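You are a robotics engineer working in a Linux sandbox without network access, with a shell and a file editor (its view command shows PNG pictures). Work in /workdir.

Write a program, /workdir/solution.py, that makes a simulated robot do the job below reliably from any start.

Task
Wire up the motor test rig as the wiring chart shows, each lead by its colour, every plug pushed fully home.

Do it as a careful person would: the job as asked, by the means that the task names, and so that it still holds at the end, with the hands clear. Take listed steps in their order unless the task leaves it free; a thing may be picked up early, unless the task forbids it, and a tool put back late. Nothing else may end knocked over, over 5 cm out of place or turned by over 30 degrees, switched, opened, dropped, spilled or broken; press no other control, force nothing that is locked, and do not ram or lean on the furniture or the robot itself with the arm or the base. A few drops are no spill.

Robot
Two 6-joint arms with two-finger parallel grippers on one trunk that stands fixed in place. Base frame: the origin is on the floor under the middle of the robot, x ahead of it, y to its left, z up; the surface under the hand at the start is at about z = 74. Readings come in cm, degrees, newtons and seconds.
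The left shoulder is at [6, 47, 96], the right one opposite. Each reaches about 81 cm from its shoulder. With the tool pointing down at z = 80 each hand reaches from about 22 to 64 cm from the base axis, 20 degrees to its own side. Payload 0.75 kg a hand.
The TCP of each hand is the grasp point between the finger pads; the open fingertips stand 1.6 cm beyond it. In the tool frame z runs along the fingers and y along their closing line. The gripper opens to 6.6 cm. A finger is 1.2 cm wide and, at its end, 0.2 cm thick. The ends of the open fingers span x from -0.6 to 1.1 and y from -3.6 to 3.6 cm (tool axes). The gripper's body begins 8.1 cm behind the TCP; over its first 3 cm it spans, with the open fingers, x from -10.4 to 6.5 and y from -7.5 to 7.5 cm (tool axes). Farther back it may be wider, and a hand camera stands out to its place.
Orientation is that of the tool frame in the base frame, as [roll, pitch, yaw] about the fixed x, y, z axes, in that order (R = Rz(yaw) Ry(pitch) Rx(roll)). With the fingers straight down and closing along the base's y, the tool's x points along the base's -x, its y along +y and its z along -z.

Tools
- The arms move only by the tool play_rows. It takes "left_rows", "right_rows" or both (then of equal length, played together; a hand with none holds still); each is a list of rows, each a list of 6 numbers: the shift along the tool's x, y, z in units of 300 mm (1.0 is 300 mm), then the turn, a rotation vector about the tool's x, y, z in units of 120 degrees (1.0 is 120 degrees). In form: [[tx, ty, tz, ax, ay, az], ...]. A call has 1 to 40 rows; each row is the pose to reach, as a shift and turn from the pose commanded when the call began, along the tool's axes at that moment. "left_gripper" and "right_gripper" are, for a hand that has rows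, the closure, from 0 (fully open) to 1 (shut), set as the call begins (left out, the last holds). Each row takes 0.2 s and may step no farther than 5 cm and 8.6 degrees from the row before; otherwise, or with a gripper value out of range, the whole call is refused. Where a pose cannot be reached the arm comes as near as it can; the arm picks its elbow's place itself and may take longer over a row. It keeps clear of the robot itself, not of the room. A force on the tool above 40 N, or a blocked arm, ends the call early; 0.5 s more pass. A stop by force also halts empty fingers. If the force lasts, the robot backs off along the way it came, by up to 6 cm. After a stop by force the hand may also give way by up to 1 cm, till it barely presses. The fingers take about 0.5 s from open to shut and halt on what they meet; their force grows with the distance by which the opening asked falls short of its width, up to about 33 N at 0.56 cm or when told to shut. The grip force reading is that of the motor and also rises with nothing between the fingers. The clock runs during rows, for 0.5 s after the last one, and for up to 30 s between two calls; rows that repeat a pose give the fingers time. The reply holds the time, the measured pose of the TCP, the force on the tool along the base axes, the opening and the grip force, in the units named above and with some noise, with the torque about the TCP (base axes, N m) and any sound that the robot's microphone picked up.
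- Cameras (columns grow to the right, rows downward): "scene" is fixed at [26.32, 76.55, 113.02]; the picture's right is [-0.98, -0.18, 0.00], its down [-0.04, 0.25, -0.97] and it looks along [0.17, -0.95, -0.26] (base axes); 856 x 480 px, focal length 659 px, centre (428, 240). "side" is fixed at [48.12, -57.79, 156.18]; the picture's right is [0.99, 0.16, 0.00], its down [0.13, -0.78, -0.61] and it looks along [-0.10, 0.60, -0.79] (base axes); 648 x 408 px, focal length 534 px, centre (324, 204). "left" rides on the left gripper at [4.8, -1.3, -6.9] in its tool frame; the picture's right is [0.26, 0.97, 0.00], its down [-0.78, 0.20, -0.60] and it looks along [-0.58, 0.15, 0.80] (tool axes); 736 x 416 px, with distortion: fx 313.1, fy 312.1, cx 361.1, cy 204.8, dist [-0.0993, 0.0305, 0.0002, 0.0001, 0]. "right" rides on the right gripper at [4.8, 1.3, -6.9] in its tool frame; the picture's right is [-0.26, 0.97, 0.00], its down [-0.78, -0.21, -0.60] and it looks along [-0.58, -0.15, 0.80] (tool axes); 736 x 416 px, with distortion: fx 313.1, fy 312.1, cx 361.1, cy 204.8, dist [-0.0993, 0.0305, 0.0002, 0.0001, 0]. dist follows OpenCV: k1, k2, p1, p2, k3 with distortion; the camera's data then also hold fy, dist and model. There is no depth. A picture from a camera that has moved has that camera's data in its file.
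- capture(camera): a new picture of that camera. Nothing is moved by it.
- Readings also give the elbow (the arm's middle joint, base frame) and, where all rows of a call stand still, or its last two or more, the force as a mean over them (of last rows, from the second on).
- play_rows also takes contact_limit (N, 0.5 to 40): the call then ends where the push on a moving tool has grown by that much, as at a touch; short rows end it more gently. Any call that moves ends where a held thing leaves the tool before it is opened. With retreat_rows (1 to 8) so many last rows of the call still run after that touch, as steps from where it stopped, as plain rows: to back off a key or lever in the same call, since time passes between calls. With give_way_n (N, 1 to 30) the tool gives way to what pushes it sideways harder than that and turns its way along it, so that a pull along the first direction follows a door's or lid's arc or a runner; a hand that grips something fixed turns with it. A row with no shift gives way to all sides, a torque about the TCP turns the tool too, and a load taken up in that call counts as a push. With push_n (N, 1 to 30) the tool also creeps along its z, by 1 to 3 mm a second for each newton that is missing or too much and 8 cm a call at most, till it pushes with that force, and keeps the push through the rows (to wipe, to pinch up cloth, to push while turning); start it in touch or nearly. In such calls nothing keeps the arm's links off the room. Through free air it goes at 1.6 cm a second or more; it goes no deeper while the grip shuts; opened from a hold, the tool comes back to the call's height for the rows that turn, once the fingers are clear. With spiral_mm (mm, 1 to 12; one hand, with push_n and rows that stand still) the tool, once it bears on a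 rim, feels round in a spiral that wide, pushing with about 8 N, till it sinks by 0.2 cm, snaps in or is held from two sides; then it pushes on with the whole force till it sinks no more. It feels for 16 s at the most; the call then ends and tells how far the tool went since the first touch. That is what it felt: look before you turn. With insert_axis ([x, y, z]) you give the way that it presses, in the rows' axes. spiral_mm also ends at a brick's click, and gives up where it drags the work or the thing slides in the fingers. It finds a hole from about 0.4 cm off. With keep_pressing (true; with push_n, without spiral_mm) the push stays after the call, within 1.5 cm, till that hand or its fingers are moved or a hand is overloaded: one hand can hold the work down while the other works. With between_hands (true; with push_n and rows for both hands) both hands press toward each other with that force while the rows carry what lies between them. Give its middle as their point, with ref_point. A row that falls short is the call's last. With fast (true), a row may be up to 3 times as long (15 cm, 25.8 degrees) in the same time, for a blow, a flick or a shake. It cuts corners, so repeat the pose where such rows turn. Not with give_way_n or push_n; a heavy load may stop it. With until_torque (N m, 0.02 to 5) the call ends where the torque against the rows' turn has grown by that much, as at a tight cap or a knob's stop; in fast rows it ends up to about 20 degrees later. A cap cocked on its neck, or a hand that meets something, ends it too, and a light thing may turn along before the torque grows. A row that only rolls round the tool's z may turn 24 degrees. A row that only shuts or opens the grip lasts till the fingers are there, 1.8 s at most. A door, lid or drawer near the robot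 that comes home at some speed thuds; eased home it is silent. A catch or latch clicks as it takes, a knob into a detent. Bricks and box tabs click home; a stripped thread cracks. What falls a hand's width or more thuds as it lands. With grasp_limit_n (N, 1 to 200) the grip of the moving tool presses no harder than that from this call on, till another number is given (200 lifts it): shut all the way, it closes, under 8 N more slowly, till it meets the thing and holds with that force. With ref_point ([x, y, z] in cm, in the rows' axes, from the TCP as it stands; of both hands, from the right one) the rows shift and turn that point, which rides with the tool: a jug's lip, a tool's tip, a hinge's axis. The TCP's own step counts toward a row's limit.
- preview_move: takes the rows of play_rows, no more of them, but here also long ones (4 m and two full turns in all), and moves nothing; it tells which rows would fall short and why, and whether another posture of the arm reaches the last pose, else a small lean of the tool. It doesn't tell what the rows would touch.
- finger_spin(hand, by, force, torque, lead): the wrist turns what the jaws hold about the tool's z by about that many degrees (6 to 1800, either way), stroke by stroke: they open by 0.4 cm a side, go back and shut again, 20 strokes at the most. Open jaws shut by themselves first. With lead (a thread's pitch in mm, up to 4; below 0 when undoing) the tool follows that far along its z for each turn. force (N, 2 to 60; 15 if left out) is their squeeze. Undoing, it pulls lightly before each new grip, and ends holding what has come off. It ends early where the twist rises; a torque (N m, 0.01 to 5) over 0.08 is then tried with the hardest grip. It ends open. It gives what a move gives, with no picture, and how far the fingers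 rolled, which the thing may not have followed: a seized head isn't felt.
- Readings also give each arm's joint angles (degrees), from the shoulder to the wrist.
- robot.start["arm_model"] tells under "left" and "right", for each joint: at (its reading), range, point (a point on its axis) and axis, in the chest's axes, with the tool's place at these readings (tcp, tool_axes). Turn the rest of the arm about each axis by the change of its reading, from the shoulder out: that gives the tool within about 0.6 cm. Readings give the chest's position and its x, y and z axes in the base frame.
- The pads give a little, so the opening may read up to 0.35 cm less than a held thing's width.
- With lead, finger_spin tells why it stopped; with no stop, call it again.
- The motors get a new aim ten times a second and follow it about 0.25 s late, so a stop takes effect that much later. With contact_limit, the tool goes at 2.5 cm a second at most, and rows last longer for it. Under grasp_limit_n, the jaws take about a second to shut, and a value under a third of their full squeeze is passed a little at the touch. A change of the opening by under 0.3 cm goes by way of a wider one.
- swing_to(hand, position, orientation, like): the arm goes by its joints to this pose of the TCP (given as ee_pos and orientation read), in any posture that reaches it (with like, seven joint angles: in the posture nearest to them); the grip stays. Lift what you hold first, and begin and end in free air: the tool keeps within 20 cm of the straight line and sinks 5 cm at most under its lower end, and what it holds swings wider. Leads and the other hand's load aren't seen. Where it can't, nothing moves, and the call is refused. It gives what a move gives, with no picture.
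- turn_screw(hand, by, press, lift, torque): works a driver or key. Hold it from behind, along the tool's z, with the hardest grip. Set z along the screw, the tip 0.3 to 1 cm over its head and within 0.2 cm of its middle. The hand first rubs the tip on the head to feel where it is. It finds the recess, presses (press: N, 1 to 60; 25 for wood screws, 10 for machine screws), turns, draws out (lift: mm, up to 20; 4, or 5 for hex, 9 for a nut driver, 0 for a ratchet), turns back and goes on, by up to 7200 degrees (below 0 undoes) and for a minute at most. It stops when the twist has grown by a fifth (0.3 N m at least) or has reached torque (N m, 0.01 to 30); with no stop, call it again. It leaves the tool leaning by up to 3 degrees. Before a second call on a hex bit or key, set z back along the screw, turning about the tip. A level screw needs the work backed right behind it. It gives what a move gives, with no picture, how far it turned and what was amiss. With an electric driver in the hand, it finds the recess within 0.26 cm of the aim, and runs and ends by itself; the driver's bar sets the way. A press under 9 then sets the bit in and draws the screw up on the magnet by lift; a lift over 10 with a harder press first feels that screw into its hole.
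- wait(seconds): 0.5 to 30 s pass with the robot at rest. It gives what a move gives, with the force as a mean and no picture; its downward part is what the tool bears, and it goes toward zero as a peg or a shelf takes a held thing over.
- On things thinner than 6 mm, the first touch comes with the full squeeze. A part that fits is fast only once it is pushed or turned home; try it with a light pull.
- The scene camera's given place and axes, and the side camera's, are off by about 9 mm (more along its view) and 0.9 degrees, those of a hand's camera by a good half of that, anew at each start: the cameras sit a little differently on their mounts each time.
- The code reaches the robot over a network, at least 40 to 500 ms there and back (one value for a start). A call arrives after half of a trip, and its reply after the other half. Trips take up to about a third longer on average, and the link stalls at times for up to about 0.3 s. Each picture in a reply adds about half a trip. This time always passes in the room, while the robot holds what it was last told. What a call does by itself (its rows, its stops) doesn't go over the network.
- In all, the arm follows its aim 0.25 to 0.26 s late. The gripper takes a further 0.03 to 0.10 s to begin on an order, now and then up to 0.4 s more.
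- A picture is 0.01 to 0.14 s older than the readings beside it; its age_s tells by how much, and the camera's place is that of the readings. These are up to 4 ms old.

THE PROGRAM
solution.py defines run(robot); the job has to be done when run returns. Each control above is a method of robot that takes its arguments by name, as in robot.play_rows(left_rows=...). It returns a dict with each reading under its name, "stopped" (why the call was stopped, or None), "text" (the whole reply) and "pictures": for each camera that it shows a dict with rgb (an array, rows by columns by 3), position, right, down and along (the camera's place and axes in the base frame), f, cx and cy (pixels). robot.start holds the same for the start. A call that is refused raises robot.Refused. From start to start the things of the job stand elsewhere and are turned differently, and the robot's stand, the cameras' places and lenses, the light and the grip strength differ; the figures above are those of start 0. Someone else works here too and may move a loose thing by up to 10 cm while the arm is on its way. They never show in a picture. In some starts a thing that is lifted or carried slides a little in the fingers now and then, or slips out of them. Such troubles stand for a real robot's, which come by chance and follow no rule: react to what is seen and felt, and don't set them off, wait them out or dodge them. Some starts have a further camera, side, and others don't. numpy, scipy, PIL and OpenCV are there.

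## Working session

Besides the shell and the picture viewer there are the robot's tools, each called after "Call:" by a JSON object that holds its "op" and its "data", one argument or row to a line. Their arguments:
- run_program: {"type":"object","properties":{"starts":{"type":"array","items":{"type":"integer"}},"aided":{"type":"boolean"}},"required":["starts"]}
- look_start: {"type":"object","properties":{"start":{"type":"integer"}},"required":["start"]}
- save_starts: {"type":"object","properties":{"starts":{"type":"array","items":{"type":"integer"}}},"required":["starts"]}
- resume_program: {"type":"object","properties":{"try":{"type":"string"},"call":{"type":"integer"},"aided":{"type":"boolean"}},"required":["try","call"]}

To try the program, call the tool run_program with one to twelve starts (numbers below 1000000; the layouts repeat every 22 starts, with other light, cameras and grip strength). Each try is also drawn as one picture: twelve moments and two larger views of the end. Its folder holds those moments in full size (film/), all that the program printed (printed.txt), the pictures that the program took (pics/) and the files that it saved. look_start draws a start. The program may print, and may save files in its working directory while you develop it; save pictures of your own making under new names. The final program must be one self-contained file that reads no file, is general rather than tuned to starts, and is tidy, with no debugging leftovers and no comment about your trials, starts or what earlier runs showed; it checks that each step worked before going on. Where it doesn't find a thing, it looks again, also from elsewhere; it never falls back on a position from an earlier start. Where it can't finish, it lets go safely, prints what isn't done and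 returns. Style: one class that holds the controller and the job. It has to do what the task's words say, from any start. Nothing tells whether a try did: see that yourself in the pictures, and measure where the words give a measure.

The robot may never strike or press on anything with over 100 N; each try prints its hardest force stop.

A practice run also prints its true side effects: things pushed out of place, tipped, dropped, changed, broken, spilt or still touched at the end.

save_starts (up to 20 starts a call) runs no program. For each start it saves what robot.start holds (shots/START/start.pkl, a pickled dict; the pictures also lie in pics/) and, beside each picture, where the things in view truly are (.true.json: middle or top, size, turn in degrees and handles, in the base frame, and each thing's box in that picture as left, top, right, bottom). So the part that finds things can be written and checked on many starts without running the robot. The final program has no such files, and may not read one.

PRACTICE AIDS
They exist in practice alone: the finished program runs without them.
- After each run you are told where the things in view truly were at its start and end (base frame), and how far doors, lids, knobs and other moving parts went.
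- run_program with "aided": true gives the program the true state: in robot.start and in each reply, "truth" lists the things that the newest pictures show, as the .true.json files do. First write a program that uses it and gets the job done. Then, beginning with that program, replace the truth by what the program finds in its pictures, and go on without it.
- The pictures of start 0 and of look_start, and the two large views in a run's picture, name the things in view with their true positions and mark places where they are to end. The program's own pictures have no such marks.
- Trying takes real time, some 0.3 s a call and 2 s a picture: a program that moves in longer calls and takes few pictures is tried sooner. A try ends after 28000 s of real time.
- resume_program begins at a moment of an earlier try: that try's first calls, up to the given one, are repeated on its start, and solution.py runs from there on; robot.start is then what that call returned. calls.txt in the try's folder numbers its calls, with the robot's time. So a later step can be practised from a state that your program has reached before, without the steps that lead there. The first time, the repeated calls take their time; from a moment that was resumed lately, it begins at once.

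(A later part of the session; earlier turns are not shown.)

```bash
cd /workdir; cat dev/p4_class.py
```

```text
from p3_reach import *
from p3_chart import *

# What each joint trails its command by through friction, and the least turn worth reversing for.
JOINT_LAG = np.array([0.14, 1.15, 0.47, 0.18, 0.24, 0.14])
JOINT_STEP = np.array([0.04, 0.12, 0.15, 0.12, 0.12, 0.2])
JOINT_PLAY = np.array([0.04, 0.04, 0.04, 0.12, 0.12, 0.12])
JOINT_SAG = np.array([0, 0.03, 0, 0, 0, 0])  # degrees for each cm that the wrist stands out
JOINT_STIFFNESS = np.array([4.0, 3.5, 6.0, 1.1, 3.5, 3.0])  # N m a degree

UNKNOWNS = {"rig": np.s_[0:6], ("left", "joints"): np.s_[6:12], ("left", "mount"): np.s_[12:18],
            ("right", "joints"): np.s_[18:24], ("right", "mount"): np.s_[24:30]}
ARM_SIGMA = np.r_[1.0, 0.5, 0.5, 2.5, 2.5, 2.5, 0.38, 0.38, 0.7, np.radians([0.4] * 3)]
# How far off the rig may be: before it is found, after a press on a plug, and after a knock.
RIG_UNKNOWN = spread((4, 4, 1), (0.05, 0.05, 5))
RIG_PRESSED = spread((0.08, 0.04, 0), (0, 0, 0.12))
RIG_KNOCKED = spread((0.8, 0.6, 0), (0, 0, 1.5))

# Places of the hands in the base frame: x, y outward, z, yaw inward and pitch. The first is for resting.
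LOOKOUTS = [(28, 36, 105, 46, 44), (27, 20, 104, 20, 40), (28, 42, 104, 15, 40), (27, 8, 104, 35, 30)]
PICK_OPENING, RELEASE_OPENING = 2.5, 2.2
HOME_DEPTH, LEAST_DEPTH = 1.77, 1.52
PLUG_SCORE, SURE_SCORE = 0.6, 0.78
HOVER, STAND_OFF, OVER_CABLES = 5.0, 3.2, 8.0
GRIP_PITCHES = (21, 27, 33, 39)
RELAY_COST = 12.0
AIM_OFFSETS = [(0, 0), (0, 0), (0, 0), (0, 0.2), (0, -0.2), (0.2, 0), (-0.2, 0), (0, 0)]
# From the rig's ends inward, so that no plug has to cross a lead that lies on its own cable.
ORDER = ("voltmeter -", "voltmeter +", "motor S-", "motor S+", "supply -", "supply +", "ammeter IN",
         "motor -", "motor +", "ammeter OUT")
ROW_UNITS = np.r_[[30.0] * 3, [np.radians(120)] * 3]


def sag(joints):
    return JOINT_SAG * (UPPER_ARM * np.cos(np.radians(joints[1])) + FOREARM * np.cos(np.radians(joints[1] + joints[2])))


class Wiring:
    """Finds the rig, reads its chart and plugs in the leads, one hand at a time."""

    def __init__(self, robot):
        self.robot = robot
        self.reading = robot.start
        self.command = {hand: self.joints(hand) for hand in HANDS}
        self.way = {hand: np.zeros(6) for hand in HANDS}
        self.resting = set()
        self.rig_guess = np.eye(4)
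        self.covariance = np.diag(np.r_[np.full(6, 1e-4), ARM_SIGMA, ARM_SIGMA] ** 2)
        self.errors = np.zeros(len(self.covariance))
        self.prior = self.errors.copy(), inv(self.covariance)
        self.sightings = []
        self.finger_looks = {hand: 0 for hand in HANDS}
        self.blind_looks = 0
        self.residual = {hand: np.eye(4) for hand in HANDS}
        self.white = {}
        self.chart = {}
        self.plugged = {}
        self.home = set()
        self.loose = {colour: [] for colour in TINTS}
        self.missed = []
        self.lost = set()
        self.held = None
        self.sounds = ""
        self.focus = np.eye(4)

    # ------------------------------------------------------------------------------ calibration

    def joints(self, hand):
        rot = Rotation.from_euler("xyz", self.reading[f"{hand}_orientation"], degrees=True).as_matrix()
        return inverse(hand, frame(rot, self.reading[f"{hand}_ee_pos"]))

    def opening(self, hand):
        return self.reading[f"{hand}_grip_width"]

    def rig(self):
        return self.rig_guess @ twist_to_pose(self.errors[UNKNOWNS["rig"]])

    def mount(self, hand):
        return nominal_mount(hand) @ twist_to_pose(self.errors[UNKNOWNS[hand, "mount"]])

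    def tool_at(self, hand, joints):
        """Where the tool truly is, in the rig frame, at these joint readings."""
        return self.residual[hand] @ inv(self.rig()) @ forward(hand, joints + self.errors[UNKNOWNS[hand, "joints"]])

    def tool(self, hand):
        return self.tool_at(hand, self.joints(hand))

    def joints_for(self, hand, tool):
        """Joint readings at which the tool truly is at a pose in the rig frame."""
        return inverse(hand, self.rig() @ inv(self.residual[hand]) @ tool) - self.errors[UNKNOWNS[hand, "joints"]]

    def predict(self, hand, joints):
        """Pose of the rig (of the fingers, without joints) in a hand's camera.

        Also gives its slopes against the unknowns and the scatter of single pictures.
        """
        slopes = np.zeros((6, len(self.errors)))
        if joints is None:
            slopes[:, UNKNOWNS[hand, "mount"]] = -adjoint(self.mount(hand))
            return inv(self.mount(hand)), slopes, spread(0.02, 0.15)
        joints, to_rig = joints + self.errors[UNKNOWNS[hand, "joints"]], inv(self.rig())
        tool, twists = to_rig @ forward(hand, joints), adjoint(to_rig) @ joint_twists(hand, joints)
        camera = tool @ self.mount(hand)
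        slopes[:, UNKNOWNS["rig"]] = np.eye(6)
        slopes[:, UNKNOWNS[hand, "joints"]] = -twists
        slopes[:, UNKNOWNS[hand, "mount"]] = -adjoint(camera)
        scatter = twists * JOINT_PLAY ** 2 @ twists.T + adjoint(tool) @ spread(0.04, 0.08) @ adjoint(tool).T
        return inv(camera), slopes, scatter

    def calibrate(self, hand, joints, fit):
        """Add a sighting, and fit the rig's place, the joints' offsets and the cameras' mounts to all."""
        self.sightings.append((hand, joints, fit))
        for tolerance in (200, 40, 20):
            expected, normal = self.prior
            pull = normal @ (expected - self.errors)
            for *seen_from, sighting in self.sightings:
                pose, slopes, scatter = self.predict(*seen_from)
                weight = np.linalg.solve(np.eye(6) + sighting.information @ scatter, sighting.information)
                misfit = pose_to_twist(inv(pose) @ sighting.pose)
                if sighting is not fit or tolerance < 200:
                    weight = weight / (1 + misfit @ weight @ misfit / tolerance)
                normal = normal + slopes.T @ weight @ slopes
                pull = pull + slopes.T @ weight @ misfit
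            self.covariance = inv(normal)
            self.errors = self.errors + self.covariance @ pull

    def unsettle(self, doubt):
        """Allow for the rig having slid; the sightings so far go into the prior."""
        rig = UNKNOWNS["rig"]
        self.rig_guess, self.errors[rig] = self.rig(), 0
        self.covariance[rig, rig] += doubt
        self.prior, self.sightings = (self.errors.copy(), inv(self.covariance)), []

    def match(self, view, hand, joints, outline, doubt=0):
        prior, slopes, scatter = self.predict(hand, joints)
        return search_outline(view, outline, prior, slopes @ self.covariance @ slopes.T + scatter + doubt)

    def learn_mount(self, view, hand):
        fit = self.match(view, hand, None, finger_outline(hand, self.opening(hand)))
        if fit.share > 0.7:
            self.calibrate(hand, None, fit)
            self.finger_looks[hand] += 1

    # ------------------------------------------------------------------------------------ sight

    def capture(self, hand):
        """A new picture of a hand's camera, with the fingers and what they hold masked."""
        view = make_view(self.robot.capture(camera=hand)["pictures"][hand])
        if self.held is None and self.opening(hand) > 2 and self.finger_looks[hand] < 6:
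            self.learn_mount(view, hand)
        solids = [carry(inv(self.mount(hand)), solid) for solid in finger_solids(self.opening(hand))]
        view.fingers = {side: cover(view, pair, 2) for side, pair in ((1, solids[:2]), (-1, solids[2:]))}
        view.hidden = view.fingers[1] | view.fingers[-1]
        return view

    def look(self, hand, view=None):
        """A picture placed against the rig's edges: view.rig is the rig's pose in the camera."""
        view, joints = view or self.capture(hand), self.joints(hand)
        fingers = view.hidden
        plugs = [self.predict(hand, joints)[0] @ at_socket(*seated) for seated in self.plugged.items()]
        plugs += [inv(self.mount(hand)) @ self.held.pose] if self.held else []
        view.hidden = fingers | cover(view, [carry(plug, plug_solid()) for plug in plugs], 3)
        fit = self.match(view, hand, joints, RIG_OUTLINE)
        if fit.share < 0.6:
            wider = self.match(view, hand, joints, RIG_OUTLINE, RIG_KNOCKED)
            if wider.share > 0.7 and wider.matched > max(1.4 * fit.matched, 40):
                self.unsettle(RIG_KNOCKED)
                fit = wider
        trusted = fit.share > 0.5 and fit.matched >= 25 or fit.share > 0.75 and fit.matched >= 14
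        view.hidden, view.matched = fingers, fit.matched * trusted
        self.blind_looks = 0 if view.matched else self.blind_looks + 1
        if view.matched:
            self.calibrate(hand, joints, fit)
        expected = self.predict(hand, joints)[0]
        view.rig = fit.pose if view.matched else expected
        self.residual[hand] = inv(view.rig) @ expected
        self.white[hand] = view.white = board_colour(view, self.white.get(hand))
        return view

    def look_at(self, target, distance, yaw, pitch, hands=HANDS, opening=FULL_OPENING):
        """Look at a point from about that far and that way, in the half of the picture that is free."""
        turns, tips, nearer = grid(np.arange(-75, 76, 15), np.arange(-15, 16, 5), (1.0, 0.85, 1.15))
        rot = tool_rotation(yaw + turns, pitch + tips)
        options = []
        for hand in hands:
            aim = carry(nominal_mount(hand), np.outer(distance * nearer, unit(np.array([0, -0.3, 1]))))
            tools = frame(rot, target - np.einsum("nij,nj->ni", rot, aim))
            costs = self.cost(hand, tools, opening, 3.5) + excess(5 - tools[:, 2, 3], 1)
            costs += (turns / 25) ** 2 + (tips / 8) ** 2 + ((nearer - 1) / 0.15) ** 2
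            options.append((costs.min() + (hand in self.resting), hand, tools[costs.argmin()]))
        cost, hand, tool = min(options, key=lambda option: option[0])
        if not np.isfinite(cost):
            return None
        self.travel(hand, tool, opening)
        return self.look(hand)

    # ----------------------------------------------------------------------------------- motion

    def clearance(self, tools, opening):
        """Least gap between the gripper, at each of these poses, and its surroundings."""
        boxes = OBSTACLES + [((2.5, SOCKETS[socket] - 0.6, 3.3), (7, SOCKETS[socket] + 0.6, 4.5))
                             for socket in self.plugged]
        body, fingers = carry(tools, GRIPPER_BODY), carry(tools, finger_cloud(opening))
        return np.min([box_gap(body, boxes) - 0.5, box_gap(carry(self.rig(), body), STAND) - 0.5,
                       box_gap(fingers, boxes), box_gap(carry(self.rig(), fingers), STAND),
                       body[..., 2].min(-1) - 1.8], 0)

    def cost(self, hand, tools, opening, room=1.0):
        """How unfit tool poses are, by the arm's posture and by the room around the gripper."""
        costs = strain(self.joints_for(hand, tools))
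        reachable = np.isfinite(costs)
        gaps = self.clearance(tools[reachable], opening)
        tight = excess(1 - gaps / room, 0.5) + excess(0.55 - gaps / room, 0.12)
        costs[reachable] += np.where(gaps < (room - 1) / 3, np.inf, tight)
        return costs

    def paced(self, hand, path, pace):
        """Joint waypoints cut into steps of at most pace cm and a like turn."""
        steps = []
        for start, end in zip([self.joints(hand)] + path, path):
            poses = forward(hand, np.linspace(start, end, 7))
            twists = np.array([pose_to_twist(step) for step in inv(poses[:-1]) @ poses[1:]])
            size = 6 * max(norm(twists[:, :3], axis=1).max() / pace,
                           np.degrees(norm(twists[:, 3:], axis=1).max()) / min(3 * pace, 6.0))
            count = int(max(size, np.abs(end - start).max() / 10)) + 1
            steps += list(np.linspace(start, end, count + 1)[1:])
        return steps

    def lead(self, hand, steps):
        """Commands that make the joints, which trail by their friction, pass through the steps."""
        at, way, commands = self.joints(hand), self.way[hand], []
        lag = self.command[hand] - at + sag(at)
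        for joints in steps:
            new_way = np.where(np.abs(joints - at) > JOINT_STEP, np.sign(joints - at), way)
            lag, way = lag + (new_way - way) * JOINT_LAG, new_way
            at = np.where((joints - at) * way > 0, joints, at)
            commands.append(at + lag - sag(at))
        self.way[hand] = way
        return commands

    def play(self, hand, commands, opening=None):
        """Send joint commands as rows; raises where the arm is stopped or the held plug is lost."""
        self.resting.discard(hand)
        options = {} if opening is None else {f"{hand}_gripper": float(1 - opening / FULL_OPENING)}
        rows = list(self.bridged(hand, commands))
        for first in range(0, len(rows), 40):
            steps = inv(forward(hand, self.command[hand])) @ forward(hand, np.array(rows[first:first + 40]))
            options[f"{hand}_rows"] = [(pose_to_twist(step) / ROW_UNITS).tolist() for step in steps]
            self.reading = self.robot.play_rows(**options)
            self.command[hand] = rows[first:first + 40][-1]
            self.sounds += str(self.reading.get("heard") or "")
            if self.held and self.opening(hand) < 0.6:
                self.held = None
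                problem = "the plug slipped out of the fingers"
            else:
                problem = self.reading["stopped"]
            if self.reading["stopped"]:
                self.command[hand], self.way[hand] = self.joints(hand), np.zeros(6)
            if problem:
                raise RuntimeError(problem)

    def bridged(self, hand, commands):
        """The commands, with rows put in where one would step too far."""
        for start, end in zip([self.command[hand]] + commands, commands):
            step = pose_to_twist(inv(forward(hand, start)) @ forward(hand, end))
            count = int(max(norm(step[:3]) / 4.7, np.degrees(norm(step[3:])) / 8.0)) + 1
            yield from np.linspace(start, end, count + 1)[1:]

    def move(self, hand, path, pace, opening=None):
        commands = self.lead(hand, self.paced(hand, path, pace))
        self.play(hand, commands + commands[-1:], opening)

    def glide(self, hand, tool, pace=0.6, opening=None):
        self.move(hand, [self.joints_for(hand, tool)], pace, opening)

    def travel(self, hand, tool, opening=None):
        """Go to a far pose by the lowest way that keeps clear, after sending the other hand to rest."""
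        for other in set(HANDS) - {hand} - self.resting:
            self.rest(other)
        self.follow_route(hand, tool, opening)

    def follow_route(self, hand, goal, opening=None):
        self.check_command(hand)
        path = self.route(hand, goal, max(opening or 0, self.opening(hand)))
        self.move(hand, path, 2.5 if self.held else 3.5, opening)

    def check_command(self, hand):
        """The robot resets its aim after a hard touch; a free arm that is far off its command shows that."""
        joints = self.joints(hand)
        expected = joints + self.way[hand] * JOINT_LAG - sag(joints)
        gap = pose_to_twist(inv(forward(hand, expected)) @ forward(hand, self.command[hand]))
        if norm(gap[:3]) > 2 or norm(gap[3:]) > np.radians(2.5):
            self.command[hand] = expected

    def route(self, hand, goal, opening):
        ends, options = [self.tool(hand), goal], []
        rises = [max(OVER_CABLES + 1 - tool[2, 3], 0) * (norm((ends[0] - goal)[:2, 3]) > 4) for tool in ends]
        for back, up in ((0, 0), (0, 2), (2, 4), (5, 7), (8, 12)):
            for lifts in ((1, 0), (0, 1), (1, 1)):
                vias = [shift(-back * lift, 0, rise + up * lift) @ tool
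                        for tool, rise, lift in zip(ends, rises, lifts) if rise + up * lift > 1]
                path = [self.joints_for(hand, tool) for tool in vias + [goal]]
                fit = np.isfinite([strain(joints) for joints in path[:-1]]).all()
                options.append((max(self.crowding(hand, path, opening), 0.2) + 10 * (not fit), path))
                if options[-1][0] <= 0.2:
                    return path
        return min(options, key=lambda option: option[0])[1]

    def crowding(self, hand, path, opening):
        """By how much a path comes nearer to anything than it should; near its ends it may come close."""
        legs = [np.linspace(start, end, 12) for start, end in zip([self.joints(hand)] + path, path)]
        tools = self.tool_at(hand, np.vstack(legs))
        gaps = np.minimum(self.clearance(tools, opening), carry(tools, finger_cloud(opening))[..., 2].min(1) - 1)
        if self.held:
            gaps = np.minimum(gaps, box_gap(carry(tools @ self.held.pose, PIN_TIP[None]), OBSTACLES) - 1)
        gone = np.r_[0, np.cumsum(norm(np.diff(tools[:, :3, 3], axis=0), axis=1))]
        wanted = np.minimum(2.5, np.minimum(gaps[0] + 0.3 * gone, gaps[-1] + 0.3 * (gone[-1] - gone)))
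        return (wanted - gaps).max()

    def lookout(self, hand, number):
        x, y, z, yaw, pitch = LOOKOUTS[number]
        return frame(tool_rotation(-SIDE[hand] * yaw, pitch), (x, SIDE[hand] * y, z))

    def rest(self, hand):
        self.follow_route(hand, self.tool_at(hand, inverse(hand, self.lookout(hand, 0))))
        self.resting.add(hand)

    def set_fingers(self, hand, opening):
        self.play(hand, [self.command[hand]] * 3, opening)

    # ---------------------------------------------------------------------------- getting ready

    def find_rig(self):
        """Find the rig by the ammeter's yellow face, from one lookout after another."""
        self.unsettle(RIG_UNKNOWN)
        for number in range(len(LOOKOUTS)):
            for hand in HANDS:
                self.move(hand, [inverse(hand, self.lookout(hand, number))], 3.5)
                view, joints = self.capture(hand), self.joints(hand)
                camera, fits = forward(hand, joints) @ self.mount(hand), []
                for self.rig_guess in rig_guesses(view, camera):
                    fit = self.match(view, hand, joints, RIG_OUTLINE)
                    fits.append((fit.matched * (fit.share > 0.6), self.rig_guess))
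                matched, self.rig_guess = max(fits, key=lambda fit: fit[0], default=(0, self.rig_guess))
                if matched > 150 and self.look(hand, view).matched:
                    return
                self.move(hand, [inverse(hand, self.lookout(hand, 0))], 3.5)
        raise RuntimeError("the rig was not found")

    def learn_arm(self, hand):
        """Look at the rig from several postures, nearer each time, to learn how the arm truly stands."""
        side, good = SIDE[hand], 0
        for y, distance, yaw, pitch in ((14, 36, -25, 25), (12, 28, 0, 10), (20, 22, 10, 25), (4, 22, -55, 25),
                                        (14, 30, -10, 20), (20, 30, -30, 15), (8, 26, -30, 20)):
            view = self.look_at((2, side * y, 0), distance, side * yaw, pitch, [hand])
            good += view is not None and view.matched > 80
            if good == 4:
                return
        raise RuntimeError(f"the {hand} camera does not make out the rig")
```

```bash
cd /workdir; cat dev/p5_job.py
```

```text
    def read_chart(self):
        for aside, distance, yaw in ((0, 42, 0), (10, 46, -20), (-10, 46, 20), (0, 36, 25), (0, 50, -30)):
            view = self.look_at(CHART_AT + (0, aside, 0), distance, yaw, 56)
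            self.chart = view and chart_colours(view) or {}
            if self.chart:
                return
        raise RuntimeError("the chart could not be read")

    # ------------------------------------------------------------------------------ loose plugs

    def note_plugs(self, view, colour):
        """Bring the list of a colour's loose plugs up to date; gives those that the picture shows whole."""
        seated = [carry(view.rig @ at_socket(*plug), plug_solid()) for plug in self.plugged.items()]
        view = SimpleNamespace(**{**vars(view), "hidden": view.hidden | cover(view, seated, 2)})
        plugs = [plug for plug in find_plugs(view, colour) if plug.score > (PLUG_SCORE if plug.whole else SURE_SCORE)]
        sure = [plug.pose for plug in plugs if plug.whole and plug.score > SURE_SCORE]
        unseen = [pose for pose in self.loose[colour] if apart(pose, inv(view.rig)) > 25
                  or not in_sight(view, carry(view.rig @ pose, plug_solid()))[1].all()]
        poses = sure + unseen + [plug.pose for plug in plugs]
        poses = [pose for k, pose in enumerate(poses) if all(apart(pose, other) > 2 for other in poses[:k])]
        self.loose[colour] = poses[:len(self.vacant(colour))]
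        return [plug.pose for plug in plugs if plug.whole]

    def forget(self, colour, plug):
        self.loose[colour] = [pose for pose in self.loose[colour] if apart(pose, plug) > 1]

    def survey(self, colours, x, y, distance, yaw=0):
        view = self.look_at((x, y, 0), distance, yaw, 8)
        for colour in colours if view else ():
            self.note_plugs(view, colour)

    def locate(self, colour):
        """Search for the loose plugs of a colour; after two looks, one of them will do."""
        wide = [(-7, y, 27, 0) for y in range(-27, 28, 9)]
        close = [(x, y, 19, yaw) for y in range(-30, 31, 12) for x, yaw in ((0, 0), (-11, -np.sign(y) * 50))]
        around = [(-20, y, 22, 0) for y in (-27, -9, 9, 27)] + [(-6, y, 22, 0) for y in (-41, 41)]
        spots = [spot for spots in (wide, close + around)
                 for spot in sorted(spots, key=lambda spot: norm(spot[:2] - self.focus[:2, 3]))]
        for looks, spot in enumerate(spots):
            if len(self.loose[colour]) >= (len(self.vacant(colour)) if looks < 2 else 1):
                break
            self.survey([colour], *spot)
        if not self.loose[colour]:
            self.lost.add(colour)
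            raise RuntimeError(f"no loose {colour} plug was found")
        return self.loose[colour]

    def plug_for(self, socket):
        """The loose plug that goes to a socket without crossing the ends of its lead."""
        colour = self.colour_of(socket)
        plugs = self.locate(colour)
        side = SOCKETS[socket] - np.mean([SOCKETS[end] for end in self.chart[colour]])
        leftward = sum(plug[:3, 1] for plug in plugs)
        return max(plugs, key=lambda plug: side * plug[:3, 3] @ leftward)

    def vacant(self, colour):
        return set(self.chart[colour]) - set(self.plugged)

    # ------------------------------------------------------------------------------- planning

    def best_grasp(self, hand, plug, tool):
        """Cost and pose, in the plug's frame, of the best way to take a lying plug in that grip."""
        skew, roll = grid(np.arange(-20, 21, 5), np.arange(-20, 21, 5))
        grasps = frame(turn(2, skew) @ turn(0, roll)) @ tool
        costs = self.cost(hand, plug @ grasps, PICK_OPENING) + (skew / 9) ** 2 + (roll / 11) ** 2
        costs += strain(self.joints_for(hand, plug @ grasps @ shift(z=-HOVER))) / 2
        return costs.min(), grasps[costs.argmin()]

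    def best_roll(self, hand, socket, tool):
        """Cost and roll about the pin of the best way to push a plug home in that grip."""
        rolls = np.arange(-45.0, 46, 5)
        home, start = (at_socket(socket, depth, rolls) @ tool for depth in (HOME_DEPTH, -HOVER))
        costs = self.cost(hand, home, RELEASE_OPENING - 0.4) + strain(self.joints_for(hand, start))
        costs += (rolls / 25) ** 2 + excess(60 - self.joints_for(hand, home)[:, 2], 12)
        return costs.min(), rolls[costs.argmin()]

    def spot_costs(self, hand, spots, tool, plug):
        """Cost of laying a plug, which comes from a given pose, at each spot, or of taking it there."""
        others = [pose for poses in self.loose.values() for pose in poses if pose is not plug]
        costs = self.cost(hand, spots @ tool, PICK_OPENING) + strain(self.joints_for(hand, shift(z=HOVER) @ spots @ tool))
        for other in others:
            costs += excess(7 - norm(spots[:, :3, 3] - other[:3, 3], axis=1), 1)
        return costs + (norm(spots[:, :3, 3] - plug[:3, 3], axis=1) / 18) ** 2

    def plan(self, plug, socket):
        """Hand, grasp and grip for a plug, and a spot to lay it at where it can't go in directly."""
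        ways = [(hand, grip(pitch), ((pitch - 27) / 7) ** 2) for hand, pitch in product(HANDS, GRIP_PITCHES)]
        grasps = [self.best_grasp(hand, plug, tool) for hand, tool, _ in ways]
        pushes = [self.best_roll(hand, socket, tool)[0] + dislike for hand, tool, dislike in ways]
        options = [(cost + push, hand, grasp, tool, None)
                   for (hand, tool, _), (cost, grasp), push in zip(ways, grasps, pushes)]
        if min(option[0] for option in options) > RELAY_COST:
            spots = laying_spots()
            costs = [self.spot_costs(hand, spots, tool, plug) for hand, tool, _ in ways]
            onward = np.min([cost + push for cost, push in zip(costs, pushes)], 0)
            for (hand, tool, dislike), (cost, grasp), laying in zip(ways, grasps, costs):
                totals = RELAY_COST + cost + (dislike + laying) / 2 + onward
                options.append((totals.min(), hand, grasp, tool, spots[totals.argmin()]))
        cost, *plan = min(options, key=lambda option: option[0])
        if not np.isfinite(cost):
            raise RuntimeError("the plug lies out of reach")
        return plan

    # ------------------------------------------------------------------------------- handling

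    def pick(self, hand, colour, plug, grasp, tool):
        """Go down on a lying plug, looking at it twice on the way, and lift it.

        Its own cable can hide a plug from the hand that comes for it. One that is found in the
        same place again after that is taken without these looks.
        """
        self.focus, over = plug, plug @ shift(-0.8) @ grasp @ shift(z=-HOVER)
        self.travel(hand, over, PICK_OPENING)
        if apart(self.tool(hand), over) > 0.9:
            self.glide(hand, over)
        self.forget(colour, plug)
        view = self.look(hand)
        seen = [pose for pose in self.note_plugs(view, colour) if alike(pose, plug)]
        hidden = any(alike(pose, plug) for pose in self.missed)
        if not seen and not hidden:
            self.missed.append(plug)
            raise RuntimeError("the plug is not where it was")
        plug = (seen + [plug])[0]
        self.forget(colour, plug)
        left, right = np.minimum((room_beside(view, plug) + BARREL_R) / 2 - 0.1, PICK_OPENING / 2)
        grasp = shift(y=(left - right) / 2) @ grasp
        self.approach(hand, plug @ grasp, (3.3, 1.9), max(left + right, 1.8))
        near = fit_lying(tinted(self.look(hand), colour), plug)
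        if near.score > 0.45 and alike(near.pose, plug):
            plug = near.pose
        elif not hidden:
            self.missed.append(plug)
            raise RuntimeError("the plug is not between the fingers")
        self.approach(hand, plug @ grasp, (0.8, 0))
        self.take(hand, colour, plug, tool)
        self.held.origin = self.tool(hand)
        self.glide(hand, shift(z=HOVER) @ self.tool(hand), 1.5)
        self.check_held(hand)

    def approach(self, hand, goal, distances, opening=None):
        """Close in on a pose along the fingers, setting the aim right at each of these distances."""
        for distance in distances:
            self.glide(hand, goal @ shift(z=-distance), 0.8, opening)
        if 0.25 < apart(self.tool(hand), goal @ shift(z=-distance)) < 0.8:
            self.glide(hand, goal @ shift(z=-distance))

    def take(self, hand, colour, plug, tool):
        """Shut the fingers on a plug; it comes to lie between them, about as in the grip that is meant."""
        along, _, up = (tool @ inv(self.tool(hand)) @ plug)[:3, 3]
        self.set_fingers(hand, 0)
        if not 0.8 < self.opening(hand) < 1.3:
            raise RuntimeError("the fingers did not close on a plug")
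        self.held = SimpleNamespace(colour=colour, pose=inv(tool) @ shift(along, 0, up), origin=None)

    def check_held(self, hand):
        """Look how the plug now sits in the fingers, and where the hand is."""
        view = self.look(hand)
        if self.held.colour != "black":
            view.hidden = view.fingers[-SIDE[hand]]
        pose, score = find_held(view, self.held.colour, inv(self.mount(hand)) @ self.held.pose)
        if score < 0.42:
            raise RuntimeError("the plug is not seen to sit well in the fingers")
        self.held.pose = self.mount(hand) @ pose

    def lay_down(self, hand, spot=None):
        """Put the held plug down: at a given spot, else where it was picked up, else at a free spot nearby."""
        tool, colour, goal = inv(self.held.pose), self.held.colour, self.held.origin
        if spot is None and goal is None:
            spots = laying_spots()
            spot = spots[self.spot_costs(hand, spots, tool, self.tool(hand) @ self.held.pose).argmin()]
        if spot is not None:
            goal = spot @ tool
        lowest = min(carry(goal, finger_cloud(self.opening(hand)))[:, 2].min(),
                     carry(goal @ self.held.pose, np.vstack([plug_solid(), PIN_TIP]))[:, 2].min())
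        goal = shift(z=0.12 - lowest) @ goal
        self.travel(hand, shift(z=HOVER) @ goal)
        self.look(hand)
        for height in (2.5, 1.0, 0):
            self.glide(hand, shift(z=height) @ goal, 0.8)
        self.focus = goal @ self.held.pose
        self.loose[colour] = [self.focus] + self.loose[colour][:1]
        self.note_plugs(self.let_go(hand), colour)

    def let_go(self, hand):
        """Open the fingers, draw back along them and look."""
        self.held = None
        self.set_fingers(hand, RELEASE_OPENING)
        self.glide(hand, self.tool(hand) @ shift(z=-HOVER), 0.9)
        return self.look(hand)

    # ------------------------------------------------------------------------------- plugging

    def pin(self, hand, socket):
        """The held pin's tip against a socket's mouth: depth, to the left and up."""
        return carry(self.tool(hand) @ self.held.pose, PIN_TIP) - (FACE_X, SOCKETS[socket], SOCKET_Z)

    def insert(self, hand, socket, sweep=False):
        """Bring the pin down before the socket and push it in; after a miss, aim a little to one side."""
        cost, roll = self.best_roll(hand, socket, inv(self.held.pose))
        if not np.isfinite(cost):
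            raise RuntimeError(f"{socket} is out of reach in this grip")
        mouth = at_socket(socket, 0, roll)
        over = shift(-STAND_OFF, 0, OVER_CABLES - SOCKET_Z) @ mouth
        self.travel(hand, over @ inv(self.held.pose))
        self.check_held(hand)
        if sweep:
            self.sweep(hand, mouth)
        self.advance(hand, shift(z=1) @ mouth, (-2.5,))
        for aside in AIM_OFFSETS:
            aim = shift(0, *aside) @ mouth
            for depths in ((-2.0,), (-1.4, -0.9)):
                self.advance(hand, aim, depths)
                self.check_held(hand)
            if self.blind_looks > 2:
                raise RuntimeError(f"{socket} is not made out")
            self.advance(hand, aim, (-0.4,))
            slack = self.slack(hand)
            if norm(self.pin(hand, socket)[1:] - aside) < 0.22:
                self.advance(hand, aim, (0.1, 0.65))
            if self.pin(hand, socket)[0] > 0.4:
                self.advance(hand, shift(0, *self.pin(hand, socket)[1:]) @ mouth, (1.0,))
                return self.leave(hand, socket, self.press(hand, socket, slack))
        raise RuntimeError(f"the plug did not go into {socket}")

    def sweep(self, hand, mouth):
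        """Wipe the pin down past a socket, to clear away a cable that stands before it."""
        for depth, up in ((-2.2, 2.2), (-0.6, 2.0), (-0.6, -2.2), (-6, -2.2), (-6, 4), (-STAND_OFF, 4)):
            self.advance(hand, shift(z=up) @ mouth, (depth,))

    def advance(self, hand, mouth, depths):
        for depth in depths:
            self.glide(hand, shift(depth) @ mouth @ inv(self.held.pose))

    def slack(self, hand):
        """How far the commands lie from the joints when these bear neither load nor friction."""
        return self.command[hand] - self.joints(hand) - self.way[hand] * JOINT_LAG

    def press(self, hand, socket, slack):
        """Press harder and harder, and tell whether the plug was heard to snap home.

        The hand twists about the pin as it presses, so that the wrist does the moving: the
        friction of the large joints would read as force and stop the arm.
        """
        start, first = self.tool(hand) @ self.held.pose, self.pin(hand, socket)[0]

        def joints(ahead, twist):
            return self.joints_for(hand, shift(ahead) @ start @ frame(turn(0, twist * ahead)) @ inv(self.held.pose))

        twists = np.arange(-6.0, 6.1, 0.5)
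        _, dips, bends = (joints(1, twists) - joints(0, 0)).T[:3]
        twist = twists[np.argmin(excess(dips, 0.3) + excess(-bends, 0.8) + (twists / 6) ** 2)]
        self.sounds = ""
        for newtons in (10, 16, 21, 26):
            goal = joints(min(self.pin(hand, socket)[0] + 0.35, HOME_DEPTH + 0.2) - first, twist)
            command = goal + slack + self.give(hand, goal, newtons)
            pressed = self.attempt(self.play, hand, [(self.command[hand] + command) / 2] + [command] * 3)
            if not self.held:
                raise RuntimeError("the plug was lost")
            if "snap" in self.sounds or not pressed:
                break
        self.play(hand, [self.joints(hand) + slack * pressed] * 3)
        self.way[hand] = np.zeros(6)
        self.unsettle(RIG_PRESSED)
        return "snap" in self.sounds

    def pull_out(self, hand, socket, slack):
        """Draw the held plug out of its socket."""
        for newtons in (4, 8, 12, 16, 20):
            if self.pin(hand, socket)[0] > 1.0:
                goal = self.joints_for(hand, shift(-0.35) @ self.tool(hand))
                self.play(hand, [goal + slack + self.give(hand, goal, -newtons)] * 3)
        self.play(hand, [self.joints(hand) + slack] * 3)
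        self.glide(hand, shift(-7) @ self.tool(hand))
        del self.plugged[socket]

    def leave(self, hand, socket, snapped):
        """Let go of a plug in its socket and look how it sits."""
        self.plugged[socket] = min(self.pin(hand, socket)[0], HOME_DEPTH)
        if snapped:
            self.home.add(socket)
        self.inspect(socket, self.let_go(hand))

    def give(self, hand, joints, newtons):
        """By how much the soft joints give way when the pin presses with that force."""
        twists = np.degrees(joint_twists(hand, joints))
        pin = carry(forward(hand, joints) @ self.held.pose, PIN_TIP)
        levers = (twists[:3].T + np.cross(twists[3:].T, pin)) @ self.rig()[:3, 0] / 100
        return newtons * levers / JOINT_STIFFNESS

    def colour_of(self, socket):
        return next(colour for colour, sockets in self.chart.items() if socket in sockets)

    def inspect(self, socket, view):
        """Measure how deep a socket's plug sits, in this picture or else in new ones; gives the last."""
        plug, depths = at_socket(socket, HOME_DEPTH), []
        for yaw in (0, -35, 35, None):
            if view and view.matched and apart(plug, inv(view.rig)) < 26:
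                depth, score = find_seated(view, self.colour_of(socket), socket)
                if score > 0.5:
                    depths.append(min(depth, HOME_DEPTH))
            if yaw is None or depths and (max(depths) > LEAST_DEPTH or socket not in self.home):
                break
            view = self.look_at(plug[:3, 3], 18, yaw, 12)
        self.plugged[socket] = max(depths, default=0)
        if self.plugged[socket] < LEAST_DEPTH:
            self.home.discard(socket)
        if not depths:
            print(f"No plug is seen in {socket}.")
            self.focus = plug
            del self.plugged[socket]
        return view

    def push_again(self, socket):
        """Press on a plug that is not home in a fresh grip; where that fails, put it in anew."""
        tools = [(hand, grip(pitch)) for hand, pitch in product(HANDS, GRIP_PITCHES[1:])]
        cost, roll, hand, tool = min((self.best_roll(hand, socket, tool) + (hand, tool) for hand, tool in tools),
                                     key=lambda option: option[0])
        if not np.isfinite(cost):
            raise RuntimeError(f"{socket} is out of reach")
        plug = at_socket(socket, self.plugged[socket], roll)
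        self.travel(hand, plug @ tool @ shift(z=-HOVER), RELEASE_OPENING)
        for distances in ((3.3, 1.9), (0.8, 0)):
            self.look(hand)
            self.approach(hand, plug @ tool, distances)
        slack = self.slack(hand)
        self.take(hand, self.colour_of(socket), plug, tool)
        if self.press(hand, socket, slack):
            self.leave(hand, socket, True)
        else:
            self.pull_out(hand, socket, slack)
            self.insert(hand, socket, sweep=True)

    # -------------------------------------------------------------------------------- the job

    def connect(self, socket):
        """Take a plug to a socket, or to a spot from where it can go there."""
        plug = self.plug_for(socket)
        hand, grasp, tool, spot = self.plan(plug, socket)
        self.pick(hand, self.colour_of(socket), plug, grasp, tool)
        if spot is None:
            self.insert(hand, socket)
        else:
            self.lay_down(hand, spot)

    def attempt(self, step, *arguments):
        """Take a step, and tell whether it went through."""
        try:
            step(*arguments)
            return True
        except (RuntimeError, self.robot.Refused) as problem:
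            print(f"Setback: {problem}")
            return False

    def free_hands(self):
        """After a failed step: lay down what is held, and lift the hands off the work."""
        for hand in set(HANDS) - self.resting:
            if self.held:
                if (self.tool(hand) @ self.held.pose)[0, 3] + PIN_END > FACE_X - 1.5:
                    self.glide(hand, shift(-3.5) @ self.tool(hand))
                self.lay_down(hand)
            elif self.opening(hand) < 2 or self.tool(hand)[2, 3] < HOVER:
                self.focus = self.tool(hand)
                self.let_go(hand)

    def wire(self, socket):
        for _ in range(7):
            if socket in self.home or self.colour_of(socket) in self.lost:
                return
            if not self.attempt(self.push_again if socket in self.plugged else self.connect, socket):
                any(self.attempt(self.free_hands) for _ in range(3))
            if self.blind_looks > 2 and not self.held:
                self.attempt(self.find_rig_again)

    def find_rig_again(self):
        for hand in set(HANDS) - self.resting:
            self.rest(hand)
        self.find_rig()

    def prepare(self):
        for hand in HANDS:
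            self.learn_mount(make_view(self.robot.start["pictures"][hand]), hand)
        self.find_rig()
        for hand in HANDS:
            self.learn_arm(hand)
        self.read_chart()
        self.survey(TINTS, -7, 0, 28)

    def check_sockets(self):
        view = None
        for socket in [socket for socket in SOCKETS if socket in self.plugged]:
            view = self.inspect(socket, view)

    def work(self):
        if self.attempt(self.prepare):
            for _ in range(3):
                self.lost.clear()
                for socket in ORDER:
                    self.wire(socket)
                if self.attempt(self.check_sockets) and self.home == set(SOCKETS):
                    break
            any(self.attempt(self.free_hands) for _ in range(3))
            for hand in set(HANDS) - self.resting:
                self.attempt(self.rest, hand)
        undone = [socket for socket in SOCKETS if socket not in self.home]
        print(f"Not done: no plug is home in {', '.join(undone)}." if undone else "All ten plugs are home.")
```

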